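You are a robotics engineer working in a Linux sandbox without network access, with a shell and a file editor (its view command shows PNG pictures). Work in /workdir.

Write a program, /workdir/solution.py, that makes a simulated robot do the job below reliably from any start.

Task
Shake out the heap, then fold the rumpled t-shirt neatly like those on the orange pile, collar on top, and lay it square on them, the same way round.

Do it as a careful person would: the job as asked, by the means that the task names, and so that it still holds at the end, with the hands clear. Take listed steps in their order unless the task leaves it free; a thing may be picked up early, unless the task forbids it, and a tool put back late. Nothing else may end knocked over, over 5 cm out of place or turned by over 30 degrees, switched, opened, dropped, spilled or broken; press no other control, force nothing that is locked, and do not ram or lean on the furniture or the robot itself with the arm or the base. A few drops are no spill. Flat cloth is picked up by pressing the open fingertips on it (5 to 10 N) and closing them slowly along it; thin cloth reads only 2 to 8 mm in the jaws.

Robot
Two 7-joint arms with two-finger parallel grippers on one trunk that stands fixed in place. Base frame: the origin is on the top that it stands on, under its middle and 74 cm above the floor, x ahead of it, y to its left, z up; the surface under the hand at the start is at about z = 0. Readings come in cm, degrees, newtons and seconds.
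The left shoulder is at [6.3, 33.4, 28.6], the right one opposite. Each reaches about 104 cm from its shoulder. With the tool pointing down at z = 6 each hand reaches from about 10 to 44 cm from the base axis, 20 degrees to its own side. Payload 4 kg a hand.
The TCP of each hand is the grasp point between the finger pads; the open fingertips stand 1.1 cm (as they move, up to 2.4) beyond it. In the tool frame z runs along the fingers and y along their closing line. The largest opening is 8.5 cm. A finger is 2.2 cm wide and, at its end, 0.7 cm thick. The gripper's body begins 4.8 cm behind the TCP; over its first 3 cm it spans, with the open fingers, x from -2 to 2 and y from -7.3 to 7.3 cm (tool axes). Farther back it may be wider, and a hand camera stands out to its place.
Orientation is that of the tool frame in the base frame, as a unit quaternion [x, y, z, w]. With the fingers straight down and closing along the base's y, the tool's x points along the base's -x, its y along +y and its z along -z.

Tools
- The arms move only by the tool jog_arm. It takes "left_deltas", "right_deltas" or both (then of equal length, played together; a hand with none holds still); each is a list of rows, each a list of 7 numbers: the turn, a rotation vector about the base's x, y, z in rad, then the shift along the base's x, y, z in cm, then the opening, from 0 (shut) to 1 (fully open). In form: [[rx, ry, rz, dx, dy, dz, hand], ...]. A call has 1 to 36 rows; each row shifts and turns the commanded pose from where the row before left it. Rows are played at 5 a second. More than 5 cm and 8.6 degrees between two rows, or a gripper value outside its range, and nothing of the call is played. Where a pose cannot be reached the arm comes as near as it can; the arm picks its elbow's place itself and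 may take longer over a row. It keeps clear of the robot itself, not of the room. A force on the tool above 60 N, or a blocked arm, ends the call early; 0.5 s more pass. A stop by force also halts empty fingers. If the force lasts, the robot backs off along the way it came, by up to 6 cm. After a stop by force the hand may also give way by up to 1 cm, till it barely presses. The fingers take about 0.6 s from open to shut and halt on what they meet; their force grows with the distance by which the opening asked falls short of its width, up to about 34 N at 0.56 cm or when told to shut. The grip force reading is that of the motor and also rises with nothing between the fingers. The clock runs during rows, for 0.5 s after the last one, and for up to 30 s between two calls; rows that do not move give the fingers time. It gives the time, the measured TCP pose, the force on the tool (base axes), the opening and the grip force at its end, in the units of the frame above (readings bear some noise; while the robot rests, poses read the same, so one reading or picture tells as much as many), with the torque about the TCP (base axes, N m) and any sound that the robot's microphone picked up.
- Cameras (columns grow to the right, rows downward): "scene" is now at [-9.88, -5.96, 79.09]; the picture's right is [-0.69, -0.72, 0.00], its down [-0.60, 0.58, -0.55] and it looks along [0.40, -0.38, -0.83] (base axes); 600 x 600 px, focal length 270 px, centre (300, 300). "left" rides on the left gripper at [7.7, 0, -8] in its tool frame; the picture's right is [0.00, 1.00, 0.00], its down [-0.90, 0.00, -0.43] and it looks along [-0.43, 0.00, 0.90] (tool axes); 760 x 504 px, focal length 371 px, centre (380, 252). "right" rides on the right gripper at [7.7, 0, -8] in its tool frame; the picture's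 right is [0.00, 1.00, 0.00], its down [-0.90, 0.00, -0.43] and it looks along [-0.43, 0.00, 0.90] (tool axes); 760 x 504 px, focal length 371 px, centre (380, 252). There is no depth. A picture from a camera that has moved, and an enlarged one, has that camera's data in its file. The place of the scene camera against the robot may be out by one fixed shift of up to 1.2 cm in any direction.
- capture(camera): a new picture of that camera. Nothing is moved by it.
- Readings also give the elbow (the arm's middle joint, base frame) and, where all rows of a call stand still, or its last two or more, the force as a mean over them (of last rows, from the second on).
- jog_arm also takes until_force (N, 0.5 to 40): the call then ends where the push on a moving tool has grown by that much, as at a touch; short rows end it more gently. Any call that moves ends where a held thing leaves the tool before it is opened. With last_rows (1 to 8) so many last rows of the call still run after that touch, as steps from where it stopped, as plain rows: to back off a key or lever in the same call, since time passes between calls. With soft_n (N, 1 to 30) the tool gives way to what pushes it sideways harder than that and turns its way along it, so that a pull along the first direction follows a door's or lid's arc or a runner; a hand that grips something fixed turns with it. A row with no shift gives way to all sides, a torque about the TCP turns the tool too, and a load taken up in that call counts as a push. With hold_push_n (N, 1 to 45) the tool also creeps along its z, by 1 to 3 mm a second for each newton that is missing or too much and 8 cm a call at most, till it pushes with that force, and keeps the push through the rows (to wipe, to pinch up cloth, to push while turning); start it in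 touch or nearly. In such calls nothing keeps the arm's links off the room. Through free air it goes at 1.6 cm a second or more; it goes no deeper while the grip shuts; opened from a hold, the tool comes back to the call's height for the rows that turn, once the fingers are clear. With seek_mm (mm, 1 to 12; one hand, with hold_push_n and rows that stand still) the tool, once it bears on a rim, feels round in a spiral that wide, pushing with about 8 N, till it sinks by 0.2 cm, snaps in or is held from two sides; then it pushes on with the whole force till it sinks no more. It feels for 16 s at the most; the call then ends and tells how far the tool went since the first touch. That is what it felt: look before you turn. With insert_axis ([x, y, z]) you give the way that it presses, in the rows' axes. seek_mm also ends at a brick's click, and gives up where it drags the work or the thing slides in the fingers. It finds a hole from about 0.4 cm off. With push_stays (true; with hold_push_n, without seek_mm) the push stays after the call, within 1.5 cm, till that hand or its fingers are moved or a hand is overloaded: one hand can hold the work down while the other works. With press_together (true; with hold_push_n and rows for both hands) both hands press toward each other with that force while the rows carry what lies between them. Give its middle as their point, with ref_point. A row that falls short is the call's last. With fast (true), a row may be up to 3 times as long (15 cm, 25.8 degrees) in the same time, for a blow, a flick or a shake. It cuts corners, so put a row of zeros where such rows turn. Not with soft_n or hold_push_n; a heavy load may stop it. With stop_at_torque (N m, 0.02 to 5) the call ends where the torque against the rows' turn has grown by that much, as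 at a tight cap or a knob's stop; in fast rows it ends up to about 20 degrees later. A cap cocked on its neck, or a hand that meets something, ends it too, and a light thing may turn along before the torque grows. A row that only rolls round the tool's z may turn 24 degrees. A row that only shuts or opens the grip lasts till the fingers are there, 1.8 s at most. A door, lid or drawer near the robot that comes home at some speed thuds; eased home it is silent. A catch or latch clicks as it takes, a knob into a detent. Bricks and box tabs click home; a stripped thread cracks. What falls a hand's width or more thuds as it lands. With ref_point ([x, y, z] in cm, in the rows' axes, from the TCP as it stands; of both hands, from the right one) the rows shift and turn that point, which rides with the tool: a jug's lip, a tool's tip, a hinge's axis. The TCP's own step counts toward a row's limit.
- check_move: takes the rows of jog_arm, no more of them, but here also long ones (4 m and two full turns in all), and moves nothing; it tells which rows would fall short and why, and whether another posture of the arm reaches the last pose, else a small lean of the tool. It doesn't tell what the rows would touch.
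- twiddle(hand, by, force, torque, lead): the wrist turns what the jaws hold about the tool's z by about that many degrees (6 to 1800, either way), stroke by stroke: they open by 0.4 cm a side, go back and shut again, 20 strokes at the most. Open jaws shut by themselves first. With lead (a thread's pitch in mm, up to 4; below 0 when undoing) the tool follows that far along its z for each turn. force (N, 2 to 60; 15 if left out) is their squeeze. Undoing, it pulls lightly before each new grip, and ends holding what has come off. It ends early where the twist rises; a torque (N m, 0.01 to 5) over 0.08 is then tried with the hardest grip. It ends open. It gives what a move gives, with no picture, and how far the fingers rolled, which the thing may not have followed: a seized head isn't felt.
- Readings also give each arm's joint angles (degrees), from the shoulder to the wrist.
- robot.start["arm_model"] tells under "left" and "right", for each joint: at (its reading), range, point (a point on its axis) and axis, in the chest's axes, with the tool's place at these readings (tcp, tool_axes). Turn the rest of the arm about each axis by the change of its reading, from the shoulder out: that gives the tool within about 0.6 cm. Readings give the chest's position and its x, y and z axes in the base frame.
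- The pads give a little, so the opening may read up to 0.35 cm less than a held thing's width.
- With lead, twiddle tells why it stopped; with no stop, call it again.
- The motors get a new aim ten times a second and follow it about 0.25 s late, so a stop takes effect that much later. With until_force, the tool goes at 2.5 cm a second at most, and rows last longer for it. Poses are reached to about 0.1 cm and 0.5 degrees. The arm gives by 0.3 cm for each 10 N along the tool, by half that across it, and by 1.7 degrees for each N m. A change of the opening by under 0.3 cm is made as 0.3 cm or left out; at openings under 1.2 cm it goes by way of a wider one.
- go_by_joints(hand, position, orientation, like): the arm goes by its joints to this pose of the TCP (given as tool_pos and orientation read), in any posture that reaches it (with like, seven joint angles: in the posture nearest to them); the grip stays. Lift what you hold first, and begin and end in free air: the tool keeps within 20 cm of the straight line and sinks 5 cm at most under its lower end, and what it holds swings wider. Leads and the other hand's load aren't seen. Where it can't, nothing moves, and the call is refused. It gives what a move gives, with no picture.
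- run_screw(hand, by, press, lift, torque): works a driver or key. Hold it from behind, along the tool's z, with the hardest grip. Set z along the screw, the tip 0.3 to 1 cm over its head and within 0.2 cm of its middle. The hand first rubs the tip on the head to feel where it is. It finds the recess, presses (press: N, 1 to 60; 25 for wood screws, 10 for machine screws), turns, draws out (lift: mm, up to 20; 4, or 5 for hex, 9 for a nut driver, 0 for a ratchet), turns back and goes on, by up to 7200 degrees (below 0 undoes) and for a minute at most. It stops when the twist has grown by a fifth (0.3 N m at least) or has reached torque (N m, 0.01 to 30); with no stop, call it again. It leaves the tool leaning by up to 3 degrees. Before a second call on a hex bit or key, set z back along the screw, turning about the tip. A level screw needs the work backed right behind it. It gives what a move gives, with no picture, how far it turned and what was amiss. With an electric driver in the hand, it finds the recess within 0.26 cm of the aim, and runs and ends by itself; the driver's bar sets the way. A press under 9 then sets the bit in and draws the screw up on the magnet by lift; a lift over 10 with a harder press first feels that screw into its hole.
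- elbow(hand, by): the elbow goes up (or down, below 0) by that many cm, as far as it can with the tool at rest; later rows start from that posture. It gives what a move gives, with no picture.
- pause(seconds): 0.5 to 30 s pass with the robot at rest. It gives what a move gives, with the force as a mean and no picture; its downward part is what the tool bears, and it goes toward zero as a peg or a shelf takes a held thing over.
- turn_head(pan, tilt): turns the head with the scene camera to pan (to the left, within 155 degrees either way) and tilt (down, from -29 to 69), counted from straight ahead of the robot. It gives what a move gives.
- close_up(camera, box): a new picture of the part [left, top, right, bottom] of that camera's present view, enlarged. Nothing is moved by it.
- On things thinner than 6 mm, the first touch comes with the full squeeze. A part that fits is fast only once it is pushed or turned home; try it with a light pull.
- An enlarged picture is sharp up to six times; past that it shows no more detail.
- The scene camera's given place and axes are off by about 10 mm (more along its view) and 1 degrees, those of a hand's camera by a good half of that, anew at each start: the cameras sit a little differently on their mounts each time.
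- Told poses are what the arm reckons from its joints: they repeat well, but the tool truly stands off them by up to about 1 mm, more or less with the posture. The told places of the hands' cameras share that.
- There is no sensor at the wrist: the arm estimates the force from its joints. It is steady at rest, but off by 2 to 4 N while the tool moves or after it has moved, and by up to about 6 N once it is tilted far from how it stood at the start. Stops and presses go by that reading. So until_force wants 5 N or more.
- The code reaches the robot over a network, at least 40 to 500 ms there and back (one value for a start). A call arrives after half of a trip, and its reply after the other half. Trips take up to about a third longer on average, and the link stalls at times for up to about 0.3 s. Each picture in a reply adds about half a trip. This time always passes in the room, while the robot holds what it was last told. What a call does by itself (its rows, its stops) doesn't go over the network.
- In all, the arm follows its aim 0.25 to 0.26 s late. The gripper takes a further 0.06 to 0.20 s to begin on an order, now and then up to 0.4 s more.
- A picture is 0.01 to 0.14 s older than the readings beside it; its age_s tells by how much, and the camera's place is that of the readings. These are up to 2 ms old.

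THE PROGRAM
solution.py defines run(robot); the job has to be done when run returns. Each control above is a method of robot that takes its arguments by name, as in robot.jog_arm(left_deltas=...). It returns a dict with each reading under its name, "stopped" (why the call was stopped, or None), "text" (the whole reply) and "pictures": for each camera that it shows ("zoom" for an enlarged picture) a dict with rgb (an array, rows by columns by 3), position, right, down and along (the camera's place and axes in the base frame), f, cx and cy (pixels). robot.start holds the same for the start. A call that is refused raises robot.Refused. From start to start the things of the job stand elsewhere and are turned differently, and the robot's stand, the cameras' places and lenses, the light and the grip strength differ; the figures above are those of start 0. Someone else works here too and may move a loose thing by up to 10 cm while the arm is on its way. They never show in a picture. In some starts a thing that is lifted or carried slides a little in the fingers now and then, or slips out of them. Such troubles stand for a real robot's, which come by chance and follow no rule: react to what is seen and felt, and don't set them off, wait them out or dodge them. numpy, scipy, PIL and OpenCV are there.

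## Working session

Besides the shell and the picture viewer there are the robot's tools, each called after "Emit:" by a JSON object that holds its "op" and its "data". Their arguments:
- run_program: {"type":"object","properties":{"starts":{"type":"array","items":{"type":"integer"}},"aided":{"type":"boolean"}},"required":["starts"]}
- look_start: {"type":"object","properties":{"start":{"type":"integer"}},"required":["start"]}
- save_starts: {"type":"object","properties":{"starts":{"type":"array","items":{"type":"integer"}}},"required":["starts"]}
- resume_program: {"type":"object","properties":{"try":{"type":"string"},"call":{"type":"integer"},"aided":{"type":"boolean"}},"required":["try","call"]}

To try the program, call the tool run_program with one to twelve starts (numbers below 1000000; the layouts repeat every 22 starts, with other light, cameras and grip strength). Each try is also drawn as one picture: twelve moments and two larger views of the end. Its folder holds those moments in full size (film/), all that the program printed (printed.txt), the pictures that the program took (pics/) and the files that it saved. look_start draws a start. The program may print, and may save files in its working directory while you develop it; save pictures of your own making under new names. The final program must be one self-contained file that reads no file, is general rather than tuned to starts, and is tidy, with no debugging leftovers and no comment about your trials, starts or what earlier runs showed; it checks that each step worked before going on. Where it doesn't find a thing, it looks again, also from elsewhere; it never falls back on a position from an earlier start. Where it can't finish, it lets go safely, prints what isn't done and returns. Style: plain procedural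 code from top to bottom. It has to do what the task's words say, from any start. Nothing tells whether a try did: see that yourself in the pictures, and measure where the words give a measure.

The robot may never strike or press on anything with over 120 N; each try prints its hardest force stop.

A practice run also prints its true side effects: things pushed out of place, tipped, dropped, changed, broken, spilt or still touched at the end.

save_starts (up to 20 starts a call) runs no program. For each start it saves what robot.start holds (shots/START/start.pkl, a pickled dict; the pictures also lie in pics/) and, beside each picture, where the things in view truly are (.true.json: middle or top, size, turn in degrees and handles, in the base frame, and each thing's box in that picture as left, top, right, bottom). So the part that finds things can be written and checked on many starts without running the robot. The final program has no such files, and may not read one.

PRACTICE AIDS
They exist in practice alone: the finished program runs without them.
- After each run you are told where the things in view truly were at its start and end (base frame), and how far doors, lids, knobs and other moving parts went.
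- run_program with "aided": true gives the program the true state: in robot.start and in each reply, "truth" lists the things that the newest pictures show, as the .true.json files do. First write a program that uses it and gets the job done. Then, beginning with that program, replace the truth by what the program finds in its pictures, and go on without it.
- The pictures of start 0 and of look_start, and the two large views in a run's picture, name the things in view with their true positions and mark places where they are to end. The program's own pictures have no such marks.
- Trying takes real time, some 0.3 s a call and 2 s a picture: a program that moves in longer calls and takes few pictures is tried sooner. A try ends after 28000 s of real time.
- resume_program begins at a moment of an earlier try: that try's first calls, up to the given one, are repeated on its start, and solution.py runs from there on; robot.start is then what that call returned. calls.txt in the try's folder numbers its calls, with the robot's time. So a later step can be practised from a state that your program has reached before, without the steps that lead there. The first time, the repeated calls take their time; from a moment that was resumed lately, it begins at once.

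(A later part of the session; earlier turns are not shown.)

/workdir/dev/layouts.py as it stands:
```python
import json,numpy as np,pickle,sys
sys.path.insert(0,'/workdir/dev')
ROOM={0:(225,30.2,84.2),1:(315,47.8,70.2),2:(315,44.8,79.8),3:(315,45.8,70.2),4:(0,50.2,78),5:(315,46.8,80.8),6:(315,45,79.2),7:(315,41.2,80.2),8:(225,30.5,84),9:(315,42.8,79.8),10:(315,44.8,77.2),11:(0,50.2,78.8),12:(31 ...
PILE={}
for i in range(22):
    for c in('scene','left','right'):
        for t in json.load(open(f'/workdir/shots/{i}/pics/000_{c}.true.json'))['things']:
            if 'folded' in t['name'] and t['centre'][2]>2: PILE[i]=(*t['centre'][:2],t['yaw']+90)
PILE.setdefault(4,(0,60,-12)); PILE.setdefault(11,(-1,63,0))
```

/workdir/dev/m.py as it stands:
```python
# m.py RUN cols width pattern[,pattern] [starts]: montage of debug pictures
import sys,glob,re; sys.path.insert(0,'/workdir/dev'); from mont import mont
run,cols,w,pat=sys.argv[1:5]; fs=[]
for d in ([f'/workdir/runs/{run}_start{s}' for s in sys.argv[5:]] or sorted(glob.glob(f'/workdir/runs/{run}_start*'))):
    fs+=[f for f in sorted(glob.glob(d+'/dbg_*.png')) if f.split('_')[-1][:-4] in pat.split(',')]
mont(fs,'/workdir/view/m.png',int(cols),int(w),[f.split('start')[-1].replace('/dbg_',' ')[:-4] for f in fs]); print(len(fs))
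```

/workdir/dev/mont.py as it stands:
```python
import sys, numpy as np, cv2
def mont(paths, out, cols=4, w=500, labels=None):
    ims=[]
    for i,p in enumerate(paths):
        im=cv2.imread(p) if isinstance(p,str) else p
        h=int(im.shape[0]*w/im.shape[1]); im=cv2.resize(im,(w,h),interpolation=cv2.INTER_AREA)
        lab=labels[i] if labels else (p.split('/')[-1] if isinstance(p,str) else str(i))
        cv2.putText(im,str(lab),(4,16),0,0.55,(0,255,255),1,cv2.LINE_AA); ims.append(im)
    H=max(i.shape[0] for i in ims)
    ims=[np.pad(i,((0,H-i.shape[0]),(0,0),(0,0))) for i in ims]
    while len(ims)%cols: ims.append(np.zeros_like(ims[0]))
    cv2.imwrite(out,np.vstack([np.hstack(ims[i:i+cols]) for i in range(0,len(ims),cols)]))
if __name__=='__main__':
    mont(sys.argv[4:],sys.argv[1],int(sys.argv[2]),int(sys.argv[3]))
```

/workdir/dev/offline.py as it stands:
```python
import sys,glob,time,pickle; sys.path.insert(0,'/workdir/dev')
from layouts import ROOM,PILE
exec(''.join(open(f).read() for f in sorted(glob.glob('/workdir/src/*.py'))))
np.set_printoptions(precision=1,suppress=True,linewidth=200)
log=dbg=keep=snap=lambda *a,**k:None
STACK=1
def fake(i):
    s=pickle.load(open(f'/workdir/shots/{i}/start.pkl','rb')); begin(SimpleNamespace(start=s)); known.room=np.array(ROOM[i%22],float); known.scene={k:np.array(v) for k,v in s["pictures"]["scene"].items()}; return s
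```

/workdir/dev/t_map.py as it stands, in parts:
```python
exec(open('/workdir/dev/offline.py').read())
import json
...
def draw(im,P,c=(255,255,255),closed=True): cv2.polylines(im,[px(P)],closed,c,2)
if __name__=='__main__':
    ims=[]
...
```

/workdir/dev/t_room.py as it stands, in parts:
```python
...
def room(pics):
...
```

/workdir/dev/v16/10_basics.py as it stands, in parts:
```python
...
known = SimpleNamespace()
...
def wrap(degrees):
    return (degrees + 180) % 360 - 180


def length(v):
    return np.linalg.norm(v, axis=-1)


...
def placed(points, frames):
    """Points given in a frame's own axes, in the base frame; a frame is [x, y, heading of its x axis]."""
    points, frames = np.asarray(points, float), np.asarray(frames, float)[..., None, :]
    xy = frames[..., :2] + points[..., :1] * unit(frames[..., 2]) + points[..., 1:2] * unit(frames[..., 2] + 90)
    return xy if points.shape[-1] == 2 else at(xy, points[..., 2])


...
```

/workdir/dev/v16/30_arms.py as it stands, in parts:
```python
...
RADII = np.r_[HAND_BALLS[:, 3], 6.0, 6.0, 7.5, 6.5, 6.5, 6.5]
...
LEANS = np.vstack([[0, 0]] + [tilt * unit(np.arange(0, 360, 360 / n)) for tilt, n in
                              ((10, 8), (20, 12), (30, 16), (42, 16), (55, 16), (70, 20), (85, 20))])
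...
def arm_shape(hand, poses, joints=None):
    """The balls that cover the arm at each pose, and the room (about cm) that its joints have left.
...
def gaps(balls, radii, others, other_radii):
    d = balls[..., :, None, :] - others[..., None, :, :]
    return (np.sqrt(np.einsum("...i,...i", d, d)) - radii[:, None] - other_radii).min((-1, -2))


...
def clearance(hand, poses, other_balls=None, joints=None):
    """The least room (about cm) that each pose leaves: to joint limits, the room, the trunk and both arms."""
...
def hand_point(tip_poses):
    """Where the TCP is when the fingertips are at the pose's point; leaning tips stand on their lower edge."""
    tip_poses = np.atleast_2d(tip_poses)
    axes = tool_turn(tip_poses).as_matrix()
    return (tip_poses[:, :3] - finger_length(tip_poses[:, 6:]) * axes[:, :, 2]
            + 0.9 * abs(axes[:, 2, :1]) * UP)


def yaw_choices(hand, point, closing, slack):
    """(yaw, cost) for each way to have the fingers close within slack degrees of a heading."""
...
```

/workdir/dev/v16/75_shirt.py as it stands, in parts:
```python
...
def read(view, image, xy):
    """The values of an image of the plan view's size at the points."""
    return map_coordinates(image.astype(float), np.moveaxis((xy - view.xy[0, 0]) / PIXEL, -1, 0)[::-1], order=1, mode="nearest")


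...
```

View /workdir/view/m.png

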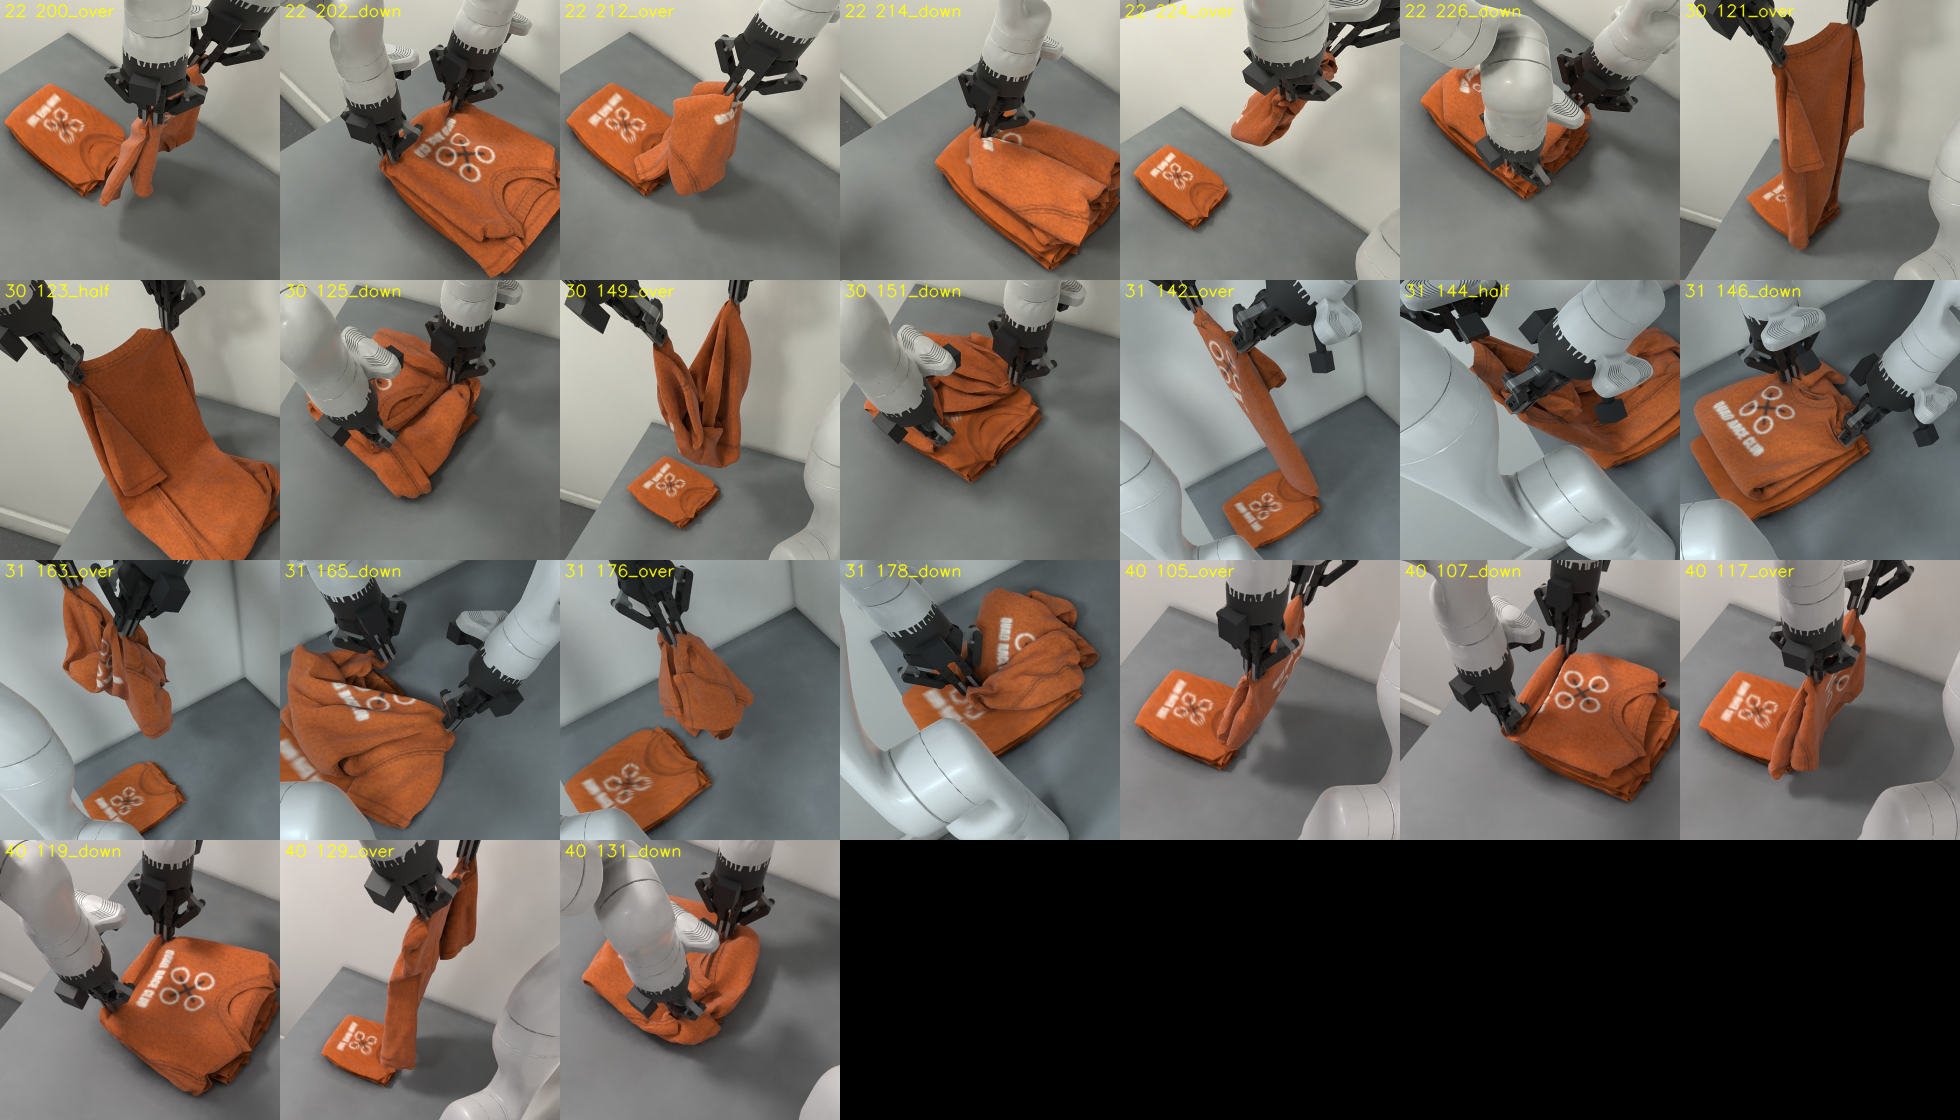

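```bash
cd /workdir; cat dev/t_map.py; cat > dev/t_end.py <<'E'
exec(open('/workdir/dev/offline.py').read())
def setp(i):
    fake(i); known.pile=np.array(PILE[i],float); known.pile_size=np.array([23,21.]); known.pile_top=4.1
    if abs(wrap(known.pile[2]-known.room[0]))>90: known.pile[2]+=180
def cands(hand,p,closing,maxlean=70):
    P=np.array([[*p,y,*l,0] for y,_ in yaw_choices(hand,p,closing,30) for l in LEANS[length(LEANS)<=maxlean+1]]); P[:,:3]=hand_point(P)
    c=clearance(hand,P); k=np.argsort(-np.minimum(c,5)+0.01*length(P[:,4:6]))[:120]; return P[k],c[k]
def best(pl,pr,closing):
    (L,cl),(R,cr)=cands('left',pl,closing),cands('right',pr,closing)
    bl,br=arm_shape('left',L)[0],arm_shape('right',R)[0]
    g=gaps(bl[:,None,4:],RADII[4:],br[None,:,4:],RADII[4:])-1
    s=np.minimum(np.minimum(cl[:,None],cr[None]),g); a,b=np.unravel_index(np.argmax(np.minimum(s,3.5)-0.003*(length(L[:,4:6])[:,None]+length(R[:,4:6])[None])),s.shape)
    return s[a,b],cl.max(),cr.max(),L[a],R[b]
if __name__=='__main__':
  for i in range(22):
    setp(i); out=f'{i:2d} {known.pile}'
    for x,z,ys in((-8.5,2,(8,-8)),(-8.5,2,(7,-5)),(-5,6,(8,-8)),(-5,6,(7,-5))):
        pts=placed([[x,y,4.1+z] for y in ys],known.pile)
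        r=max(best(*pts,known.pile[2]),best(*pts[::-1],known.pile[2]),key=lambda r:r[0])
        out+=f' | {r[0]:.1f} (l{r[1]:.0f} r{r[2]:.1f}) {r[3][4:6].round()}{r[4][4:6].round()}'
    print(out.replace('. ',' ').replace('.]',']'))
E
python dev/t_end.py
```

```text
exec(open('/workdir/dev/offline.py').read())
import json
from mont import mont
HALF=np.array([[17.7,0],[17.6,29.6],[21,27.6],[27,36.3],[17.3,43.8],[6,47.2],[0,45.8]])
OUT=np.vstack([HALF,HALF[-2::-1]*[-1,1]])
def setup(i):
    fake(i); known.pile=np.array(PILE[i%22],float); known.pile_size=np.array([25,22.]); known.pile_top=4.1
    if i%22==4: known.pile=np.array([0.1,54.8,-22])
    if i%22==11: known.pile=np.array([-1.6,62,0.])
    import os
    f=f'/tmp/reach{i}.pkl'
    if os.path.exists(f): known.reach=pickle.load(open(f,'rb'))
    else: map_reach(); pickle.dump(known.reach,open(f,'wb'))
def canvas():
    X,Y=np.meshgrid(np.arange(90,-20,-0.25),np.arange(80,-80,-0.25),indexing='ij'); xy=np.stack([X,Y],-1)
    im=np.zeros(xy.shape[:2]+(3,),np.uint8); r=table_room(xy)
    im[r>0]=60
    for h,c in(('left',0),('right',1)): im[...,c]+=((r>0)&(reach_cost(h,at(xy,0))<4)).astype(np.uint8)*70
    im[pile_distance(xy)<0]=(0,100,255)
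    return im
def px(p): p=np.asarray(p)[...,:2]; return np.stack([(80-p[...,1])*4,(90-p[...,0])*4],-1).round().astype(np.int32)
def draw(im,P,c=(255,255,255),closed=True): cv2.polylines(im,[px(P)],closed,c,2)
if __name__=='__main__':
    ims=[]
    for i in (0,8,1,2,3,5,7,17,4,11,13,20):
        setup(i); im=canvas(); draw(im,placed([[0,0],[12,0]],known.pile),(0,0,0))
        heap=[t['centre'] for t in json.load(open(f'/workdir/shots/{i}/pics/000_scene.true.json'))['things'] if 'club' in t['name']][0]
        cv2.circle(im,tuple(px(heap).tolist()),36,(0,100,255),1)
        for c,f in best_frames(OUT-[0,23],{},count=3): draw(im,placed(OUT-[0,23],f),(255,255,255)); print(i,round(c,1),f,table_room(placed(covered(OUT-[0,23]),f)).min().round(1))
        ims.append(im)
    mont(ims,'/tmp/m.png',4,420,(0,8,1,2,3,5,7,17,4,11,13,20))
 0 [ 49.7 -25.7 232 ] | 3.9 (l6 r6.8) [ -0 -55][ 7 -7] | 5.0 (l7 r6.8) [0 0][ 0 20] | 4.9 (l7 r8.5) [ -0 -55][ 7 -7] | 5.1 (l8 r9.0) [ 7 -7][ 0 10]
 1 [ 32.7  38.8 -41 ] | 3.7 (l6 r4.1) [ 21 -51][-21  51] | 3.5 (l6 r4.6) [ 21 -51][-21  51] | 3.6 (l8 r6.3) [ -0 -42][-21  51] | 4.1 (l7 r7.5) [ 17 -10][-11  28]
 2 [ 37.1  38.1 -50 ] | 4.0 (l7 r4.3) [ 16 -39][ 0 42] | 4.1 (l6 r5.9) [0 0][-11  28] | 5.2 (l9 r7.4) [0 0][-10  17] | 4.5 (l8 r6.5) [0 0][ 0 20]
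 3 [ 34.2  40.8 -40 ] | 3.6 (l5 r5.0) [ 17 -10][-10  17] | 3.9 (l5 r5.5) [ 7 -7][-16  39] | 4.3 (l8 r6.1) [ 21 -51][-22  67] | 3.8 (l8 r6.2) [ 16 -39][-22  67]
 4 [  0  60 -12] | -2.5 (l4 r-2.5) [0 0][-57  41] | -2.0 (l3 r-2.0) [0 0][-57  41] | -1.0 (l4 r-1.0) [0 0][-57  41] | -0.7 (l4 r-0.7) [0 0][-57  41]
 5 [ 39.1  48.3 -44 ] | 4.0 (l6 r4.7) [ 7 -7][-16  39] | 3.5 (l6 r4.5) [10  0][ 0 42] | 4.1 (l7 r6.3) [0 0][ 0 30] | 3.7 (l7 r6.2) [ 7 -7][ 0 42]
 6 [ 38.2  43.5 -69 ] | 3.7 (l6 r4.5) [0 0][-16  39] | 3.5 (l6 r3.5) [ 21 -21][22 67] | 4.1 (l8 r4.7) [ -0 -10][ 0 55] | 4.0 (l8 r4.7) [ -0 -10][ 0 55]
 7 [ 38.9  46  -29 ] | 4.5 (l6 r5.3) [0 0][-11  28] | 4.4 (l6 r5.6) [0 0][ 0 30] | 3.6 (l8 r6.7) [0 0][ 0 20] | 4.7 (l8 r6.5) [0 0][ 0 30]
 8 [ 54.9 -25  204 ] | 6.2 (l7 r6.8) [ 7 -7][0 0] | 5.0 (l6 r6.8) [ -0 -20][0 0] | 6.0 (l7 r9.0) [ 7 -7][0 0] | 5.8 (l8 r9.0) [ 10 -17][0 0]
 9 [ 33.6  43.2 -40 ] | 4.1 (l6 r4.8) [0 0][-11  28] | 4.0 (l6 r4.9) [0 0][-11  28] | 4.1 (l8 r6.7) [0 0][-11  28] | 3.8 (l8 r6.5) [0 0][-11  28]
10 [ 32.6  40.6 -49 ] | 3.7 (l6 r5.0) [0 0][-21  21] | 4.0 (l6 r4.0) [ 16 -39][ 0 42] | 4.1 (l8 r7.8) [0 0][-10  17] | 4.2 (l8 r6.5) [0 0][-11  28]
11 [-1 63  0] | -1.9 (l3 r-1.9) [0 0][-57  41] | -2.0 (l3 r-2.0) [0 0][-57  41] | -0.6 (l4 r-0.6) [0 0][-57  41] | -1.5 (l4 r-1.5) [0 0][-57  41]
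12 [ 37.1  37.4 -46 ] | 4.0 (l6 r4.3) [ 21 -51][ 0 42] | 4.0 (l6 r5.8) [ 0 30][ 0 55] | 3.6 (l8 r7.6) [ 0 10][ 0 30] | 3.7 (l8 r6.7) [ 16 -39][-21  51]
13 [ 42.2  43.3 -32 ] | 4.3 (l6 r5.8) [0 0][ 0 20] | 4.6 (l6 r5.6) [0 0][ 0 30] | 4.0 (l8 r6.9) [0 0][ 0 20] | 4.6 (l8 r6.8) [0 0][ 0 30]
14 [ 55.2 -20.7 228 ] | 3.5 (l7 r6.8) [0 0][-7  7] | 5.0 (l7 r6.8) [ -0 -10][-7  7] | 3.9 (l7 r9.2) [ -0 -42][7 7] | 5.9 (l8 r9.0) [ -0 -20][0 0]
15 [ 39.6  40.7 -36 ] | 3.8 (l6 r5.7) [0 0][ 0 20] | 4.3 (l6 r5.7) [0 0][ 0 20] | 4.1 (l8 r7.0) [0 0][ 0 20] | 4.5 (l9 r6.9) [0 0][ 0 20]
16 [ 35.2  44.5 -64 ] | 3.9 (l6 r5.0) [0 0][-16  39] | 3.5 (l6 r3.8) [-7  7][-16  39] | 5.1 (l8 r5.6) [0 0][-16  39] | 4.1 (l8 r5.6) [0 0][ 0 30]
17 [ 31.6  39.7 -48 ] | 3.8 (l6 r3.9) [ -0 -42][ 0 42] | 3.7 (l6 r4.6) [0 0][-11  28] | 4.8 (l8 r7.7) [0 0][-21  21] | 5.0 (l8 r6.3) [ 16 -39][-21  51]
18 [ 47.8 -26.2 228 ] | 3.5 (l7 r6.8) [0 0][-7  7] | 5.6 (l7 r6.8) [ -0 -20][0 0] | 4.0 (l7 r8.4) [ -0 -55][ 7 -7] | 5.3 (l8 r9.2) [ 7 -7][-7  7]
19 [ 35.3  35.9 -56 ] | 4.1 (l6 r5.5) [0 0][-10  17] | 3.7 (l6 r4.2) [ 16 -39][ 0 42] | 4.6 (l9 r7.6) [0 0][-10  17] | 3.6 (l8 r6.8) [0 0][ 0 20]
20 [ 40.3  44.4 -37 ] | 4.1 (l6 r5.3) [0 0][ 0 30] | 4.6 (l6 r5.5) [0 0][ 0 30] | 3.7 (l8 r6.7) [0 0][ 0 20] | 4.5 (l8 r6.6) [0 0][ 0 30]
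21 [ 34.9  38.6 -57 ] | 4.3 (l6 r4.3) [ -0 -30][ 0 42] | 3.7 (l6 r4.1) [ 11 -28][ 0 42] | 4.8 (l8 r7.5) [0 0][-10  17] | 3.7 (l8 r6.4) [0 0][ 0 30]
```

```bash
cd /workdir; grep -h TRUTH runs/016_start22/log.txt | head -1 | cut -c1-1500; echo; for s in 22 31 40; do grep -h TRUTH runs/016_start$s/log.txt | python -c "
import sys
for l in sys.stdin:
    T=eval(l[6:])
    print($s,[(t['name'][:6],t['centre'],t.get('size'),t.get('yaw'),t.get('top_z'),t.get('lies_open')) for t in T if 'shirt' in t['name']])"; done; grep -h "^spread\|^places spread" runs/016_start2[345]/log.txt | cut -c1-200
```

```text
TRUTH [{'name': 'orange club t-shirt', 'centre': [50.9, -25.0, 5.1], 'corners': [[66.0, -23.5, 4.5], [49.1, -10.4, 6.5], [33.9, -27.0, 2.3], [52.1, -42.8, 3.6]], 'top_z': 7.7, 'own_corners': [[49.3, -41.1, 5.6], [36.4, -30.5, 5.7], [49.4, -28.4, 4.6], [53.5, -24.0, 5.4]], 'lies_open': 0.32, 'neck': [45.0, -33.7, 4.7]}, {'name': 'folded orange t-shirt', 'centre': [49.7, -25.6, 3.1], 'size': [21.5, 24.4, 2.1], 'yaw': 142.0, 'tilt': 0, 'foot_top_z': [2.1, 4.1]}, {'name': 'folded orange t-shirt', 'centre': [49.6, -27.2, 1.0], 'size': [21.5, 24.4, 2.1], 'yaw': 140.0, 'tilt': 0, 'foot_top_z': [-0.2, 2.2]}]

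22 [('orange', [50.9, -25.0, 5.1], None, None, 7.7, 0.32), ('folded', [49.7, -25.6, 3.1], [21.5, 24.4, 2.1], 142.0, None, None), ('folded', [49.6, -27.2, 1.0], [21.5, 24.4, 2.1], 140.0, None, None)]
22 [('orange', [48.4, -27.5, 6.4], None, None, 10.2, 0.21), ('folded', [49.7, -25.6, 3.1], [21.5, 24.4, 2.1], 142.0, None, None), ('folded', [49.6, -27.2, 1.0], [21.5, 24.4, 2.1], 140.0, None, None)]
22 [('orange', [48.0, -27.3, 6.0], None, None, 9.0, 0.23), ('folded', [49.7, -25.6, 3.1], [21.5, 24.4, 2.1], 142.0, None, None), ('folded', [49.6, -27.2, 1.0], [21.5, 24.4, 2.1], 140.0, None, None)]
31 [('orange', [36.3, 42.8, 5.6], None, None, 8.7, 0.26), ('folded', [33.6, 43.2, 3.1], [21.5, 24.4, 2.1], -130.0, None, None), ('folded', [35.0, 42.9, 1.0], [21.5, 24.4, 2.1], -133.0, None, None)]
31 [('orange', [32.3, 46.4, 5.8], None, None, 12.6, 0.27), ('folded', [28.8, 46.8, 3.1], [21.5, 24.4, 2.1], -128.0, None, None), ('folded', [30.9, 46.4, 1.0], [21.5, 24.4, 2.1], -130.0, None, None)]
31 [('orange', [35.1, 44.8, 5.7], None, None, 10.3, 0.24), ('folded', [27.8, 47.7, 3.1], [21.5, 24.4, 2.1], -126.0, None, None), ('folded', [29.9, 47.5, 1.0], [21.5, 24.4, 2.1], -128.0, None, None)]
40 [('orange', [50.1, -24.3, 5.5], None, None, 8.5, 0.28), ('folded', [47.8, -26.2, 3.1], [21.5, 24.4, 2.1], 138.0, None, None), ('folded', [47.5, -27.3, 1.0], [21.5, 24.4, 2.1], 135.0, None, None)]
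40 [('orange', [45.7, -25.7, 5.1], None, None, 7.8, 0.32), ('folded', [46.3, -26.8, 3.1], [21.5, 24.4, 2.1], 138.0, None, None), ('folded', [46.1, -28.0, 1.0], [21.5, 24.4, 2.1], 136.0, None, None)]
40 [('orange', [45.1, -28.8, 4.5], None, None, 7.3, 0.34), ('folded', [46.3, -26.8, 3.1], [21.5, 24.4, 2.1], 138.0, None, None), ('folded', [46.1, -28.0, 1.0], [21.5, 24.4, 2.1], 136.0, None, None)]
places spread [(34, [45.0, 1.0, 70.0], 1, 'left'), (50, [42.0, -7.0, 60.0], 1, 'left'), (61, [52.0, 0.0, 40.0], 1, 'right'), (61, [28.0, 25.0, 40.0], -1, 'right'), (66, [48.0, 10.0, 80.0], 1, 'left')]
spread 33.66037439370015 [45.2  1.3 70. ] 1 169.21618297383367
spread 49.90434498912011 [41.8 -7.3 60. ] 1 110.1821218208388
spread 61.132809547319546 [51.5  0.  40. ] 1 31.21373744565919
spread 33.66037439370015 [45.2  1.3 70. ] 1 165.8382628523851
spread 49.90434498912011 [41.8 -7.3 60. ] 1 112.56248879923108
spread 61.132809547319546 [51.5  0.  40. ] 1 32.927488351174965
spread 33.66037439370015 [45.2  1.3 70. ] 1 166.94291673567628
spread 49.90434498912011 [41.8 -7.3 60. ] 1 113.08883454958189
spread 61.132809547319546 [51.5  0.  40. ] 1 28.807997250832745
spread 33.66037439370015 [45.2  1.3 70. ] 1 166.00485519211725
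spread 49.90434498912011 [41.8 -7.3 60. ] 1 112.12552089568622
spread 61.132809547319546 [51.5  0.  40. ] 1 31.917480338633816
places spread [(34, [45.0, 1.0, 70.0], 1, 'left'), (43, [49.0, 5.0, 70.0], 1, 'left'), (44, [54.0, 0.0, 40.0], 1, 'right'), (48, [45.0, -2.0, 30.0], 1, 'right'), (48, [57.0, 4.0, 50.0], 1, 'right')]
spread 34.17964139629952 [45.2  1.3 70. ] 1 169.72662423596984
spread 42.80602609915101 [49.2  5.3 70. ] 1 93.55274426018532
spread 43.64115669006072 [53.5  0.  40. ] 1 21.12636003459467
spread 34.17964139629952 [45.2  1.3 70. ] 1 166.010628118454
spread 42.80602609915101 [49.2  5.3 70. ] 1 95.98344106266654
spread 43.64115669006072 [53.5  0.  40. ] 1 20.574374608393164
spread 34.17964139629952 [45.2  1.3 70. ] 1 165.59913913902022
spread 42.80602609915101 [49.2  5.3 70. ] 1 96.86841650658526
spread 43.64115669006072 [53.5  0.  40. ] 1 20.696441273175488
places spread [(34, [45.0, 1.0, 70.0], 1, 'left'), (46, [48.0, 2.0, 40.0], 1, 'right'), (49, [49.0, 5.0, 70.0], 1, 'left'), (54, [43.0, -2.0, 30.0], 1, 'right'), (63, [28.0, 25.0, 40.0], -1, 'right')]
spread 34.14153061697643 [45.2  1.3 70. ] 1 169.3210653988245
spread 46.461568138879635 [47.5  2.  40. ] 1 26.66258347602207
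spread 34.14153061697643 [45.2  1.3 70. ] 1 167.1945124603941
spread 46.461568138879635 [47.5  2.  40. ] 1 24.066983550255152
spread 34.14153061697643 [45.2  1.3 70. ] 1 176.27450882155802
spread 46.461568138879635 [47.5  2.  40. ] 1 30.990819035133683
```

```bash
cd /workdir; python dev/m.py 016 8 245 hang; cp view/m.png view/m1.png; python dev/m.py 016 6 330 zhang; cp view/m.png view/m2.png
```

```text
30
9
```

View /workdir/view/m1.png

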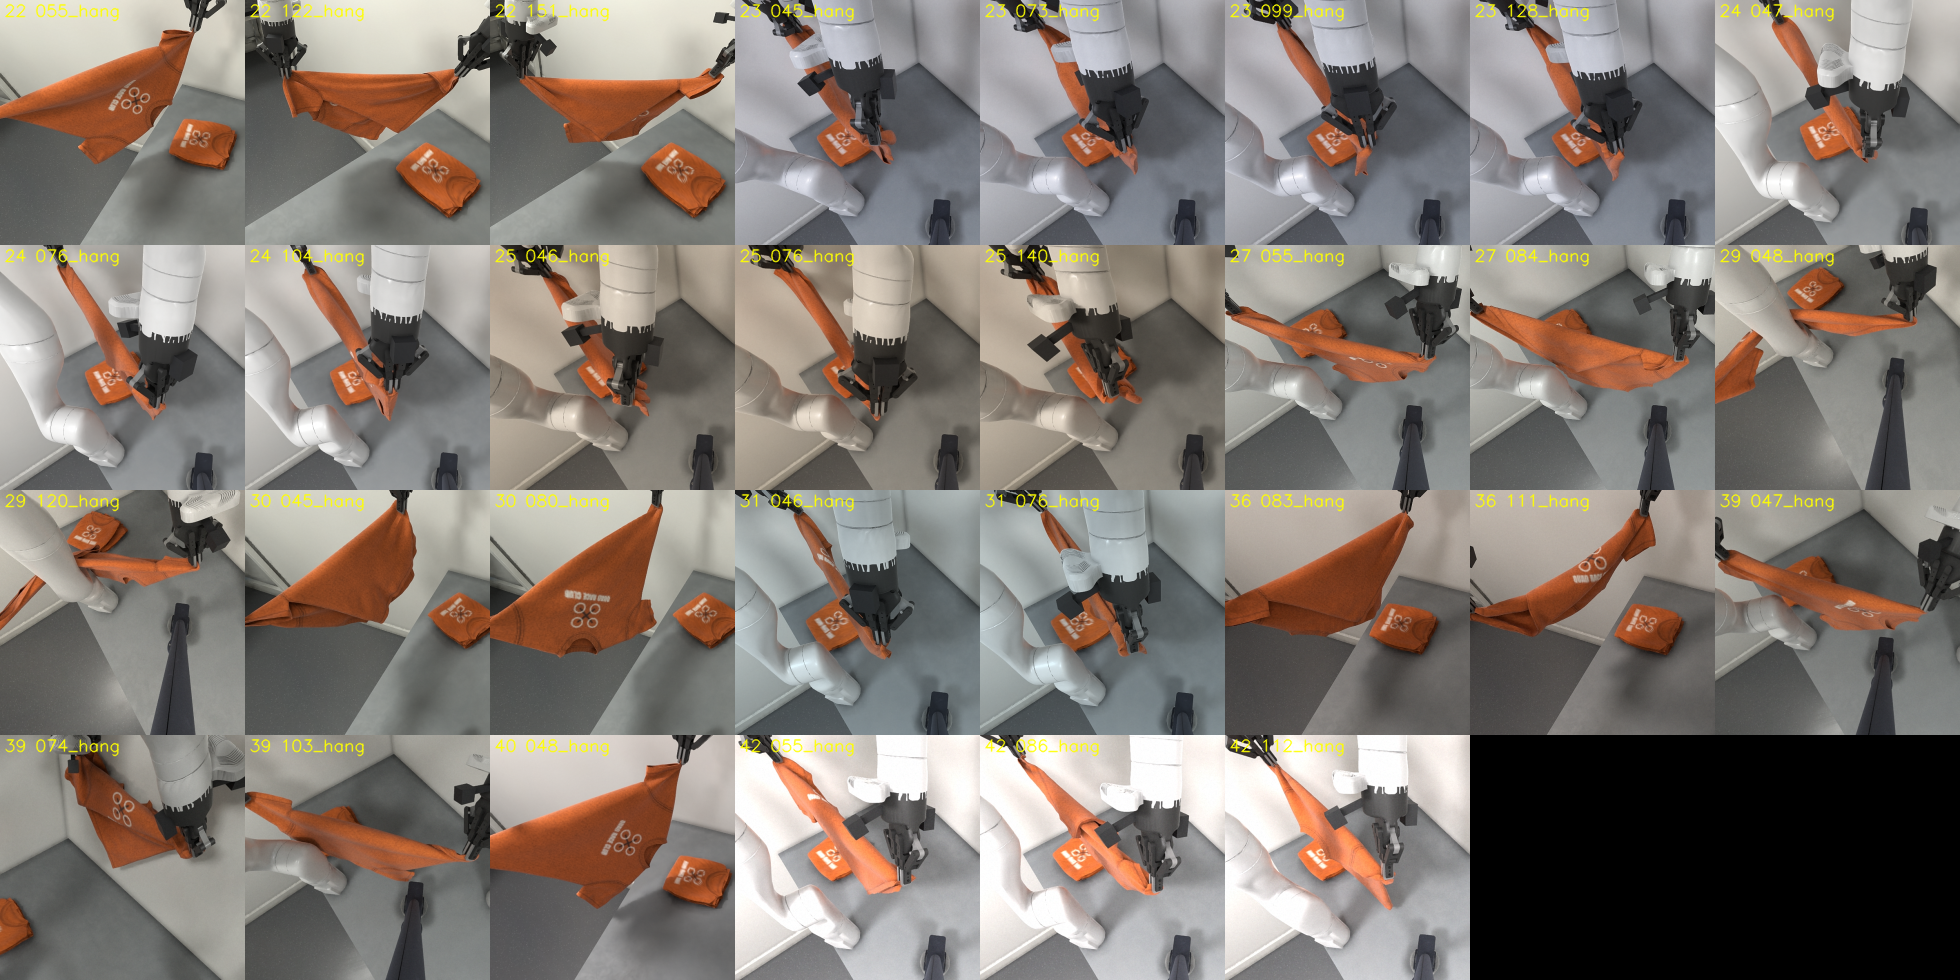

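View /workdir/view/m2.png

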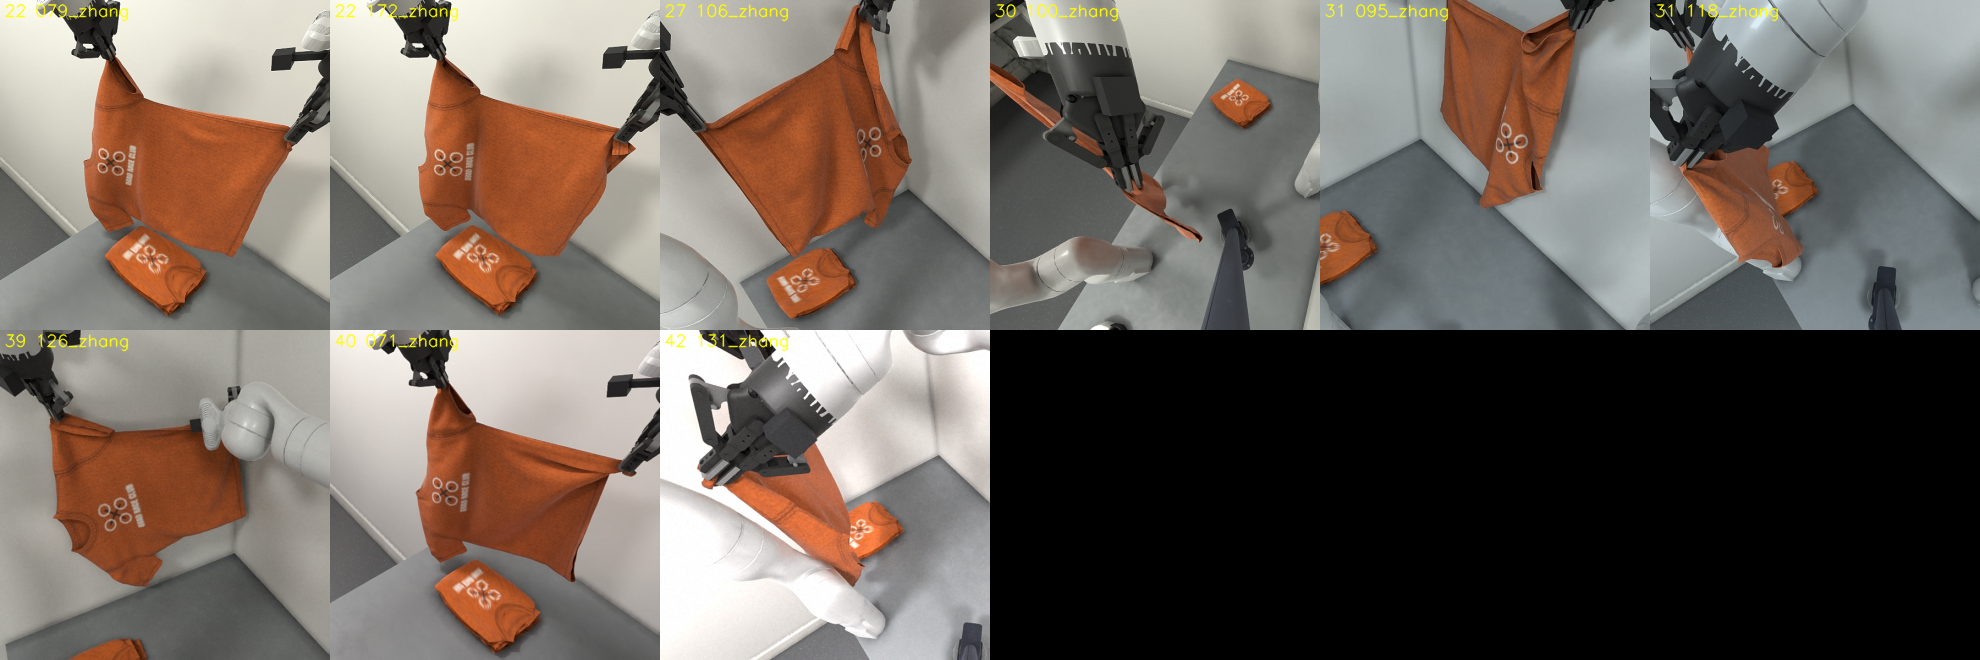

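```bash
cd /workdir; ls runs/016_start39/ | head -30 | tr '\n' ' '; ls runs/016_start39/pics | head -8; grep -n "^\[" runs/016_start39/log.txt | sed -n 44,60p | cut -c1-220; sed -n 1,12p runs/016_start39/calls.txt | cut -c1-150
```

```text
calls.pkl calls.txt dbg_013_pile.png dbg_015_shirt.png dbg_024_apex.png dbg_024_shirt.png dbg_034_tip.png dbg_047_hang.png dbg_051_apex.png dbg_051_sheet.png dbg_051_shirt.png dbg_061_tip.png dbg_074_hang.png dbg_078_apex.png dbg_078_shirt.png dbg_088_tip.png dbg_103_hang.png dbg_107_sheet.png dbg_107_shirt.png dbg_121_front.png dbg_126_zhang.png dbg_132_shirt.png dbg_132_z.png dbg_140_shirt.png dbg_140_strip.png dbg_151_over.png dbg_153_half.png dbg_155_down.png dbg_158_endclose.png dbg_165_over.png 000_left.json
000_left.png
000_right.json
000_right.png
000_scene.json
000_scene.png
004_left.json
004_left.png
93:[44 jog_arm1 t=105.2 wall=10/927] L[16.2 42.1 41.5] y10 l-10,-0 w0.33 F[-3.4 -4.   1.1] R[ 8.2 -9.6 41.4] y133 l-39,16 w0.11 F[1.3 4.3 0.3]  
96:[45 jog_arm2 t=106.2 wall=11/939] L[15.8 40.9 41.6] y10 l-7,-7 w0.33 F[-0.2  0.4  0.1] R[ 8.4 -8.2 41.4] y130 l-39,16 w0.11 F[-0.1  0.3 -1.2]  
98:[46 jog_arm8 t=109.4 wall=31/970] L[15.7 40.9 41.5] y9 l-7,-7 w0.33 F[-1.5 -2.4 -0.9] R[ 8.4 -8.3 41.3] y130 l-39,16 w0.11 F[ 1.1  2.7 -1.7]  
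100:[47 close_up {'camera': 'scene', 'box': [81, 158, 397, 474]}]
101:[48 jog_arm16 t=113.6 wall=66/1039] L[52.4 34.   3.5] y10 l0,0 w0.33 F[-0.7  0.1  1.1] R[ 43.4 -13.2   3.6] y118 l10,-17 w0.11 F[ 0.8 -0.3  1.2]  
103:[49 jog_arm5 t=115.7 wall=24/1064] L[52.9 37.  10.5] y9 l-0,0 w3.51 F[ 0.6 -0.1 -0.8] R[ 42.  -14.7  10.4] y118 l10,-17 w3.51 F[2.1 0.7 0.9]  
105:[50 jog_arm6 t=117.9 wall=3/1067] L[46. 33. 22.] y0 l0,0 w3.51 F[ 0.7 -0.5 -0.6] R[ 32.  -11.1  36. ] y120 l0,0 w3.51 F[ 1.7  1.  -0.7]  
106:[51 close_up {'camera': 'scene', 'box': [152, 181, 395, 423]}]
110:[52 jog_arm3 t=122.2 wall=4/1074] L[35.7 38.2 22. ] y10 l0,0 w3.51 F[ 0.9 -0.1 -0.6]  
111:[53 jog_arm12 t=125.5 wall=4/1078] R[24.6 17.6 10.3] y31 l-7,-6 w3.51 F[ 1.1 -0.2  1.5]  
112:[54 jog_arm3 t=127.0 wall=5/1084] R[20.6 17.5  3.1] y31 l-7,-6 w3.51 F[1.2 1.8 2.1]  
113:[55 jog_arm14 t=130.5 wall=37/1121] R[21.4 16.2  2.8] y32 l-7,-6 w0.33 F[-0.8  2.3  7.9]  
117:[56 jog_arm4 t=132.3 wall=21/1142] R[20.5 15.6 20.1] y32 l-7,7 w0.33 F[0.9 0.8 0.1]  
119:[57 jog_arm10 t=135.1 wall=39/1181] R[15.2 15.8 61.9] y32 l-16,39 w0.33 F[ 0.8  1.1 -2. ]  
121:[58 jog_arm4 t=137.2 wall=23/1205] R[15.2 15.7 61.9] y32 l-16,39 w0.33 F[ 0.4  2.5 -2.4]  
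123:[59 jog_arm10 t=140.0 wall=35/1240] R[40.2 -5.3 28.6] y32 l10,17 w0.3 F[ 1.4  1.4 -0.3]  
125:[60 jog_arm8 t=143.3 wall=35/1275] L[20.4 11.6 29.3] y72 l-7,7 w8.51 F[-0.1  1.3  1.2]  
1 7.6 s go_by_joints
2 10.6 s jog_arm
3 10.8 s capture
4 11.0 s capture
5 12.4 s turn_head
6 12.6 s capture
7 16.0 s jog_arm
8 16.1 s capture
9 16.4 s capture
10 17.9 s turn_head
11 18.0 s capture
12 25.9 s jog_arm
```

```bash
cd /workdir; python dev/m.py 016 7 280 shirt,tip 39 29
```

```text
19
```

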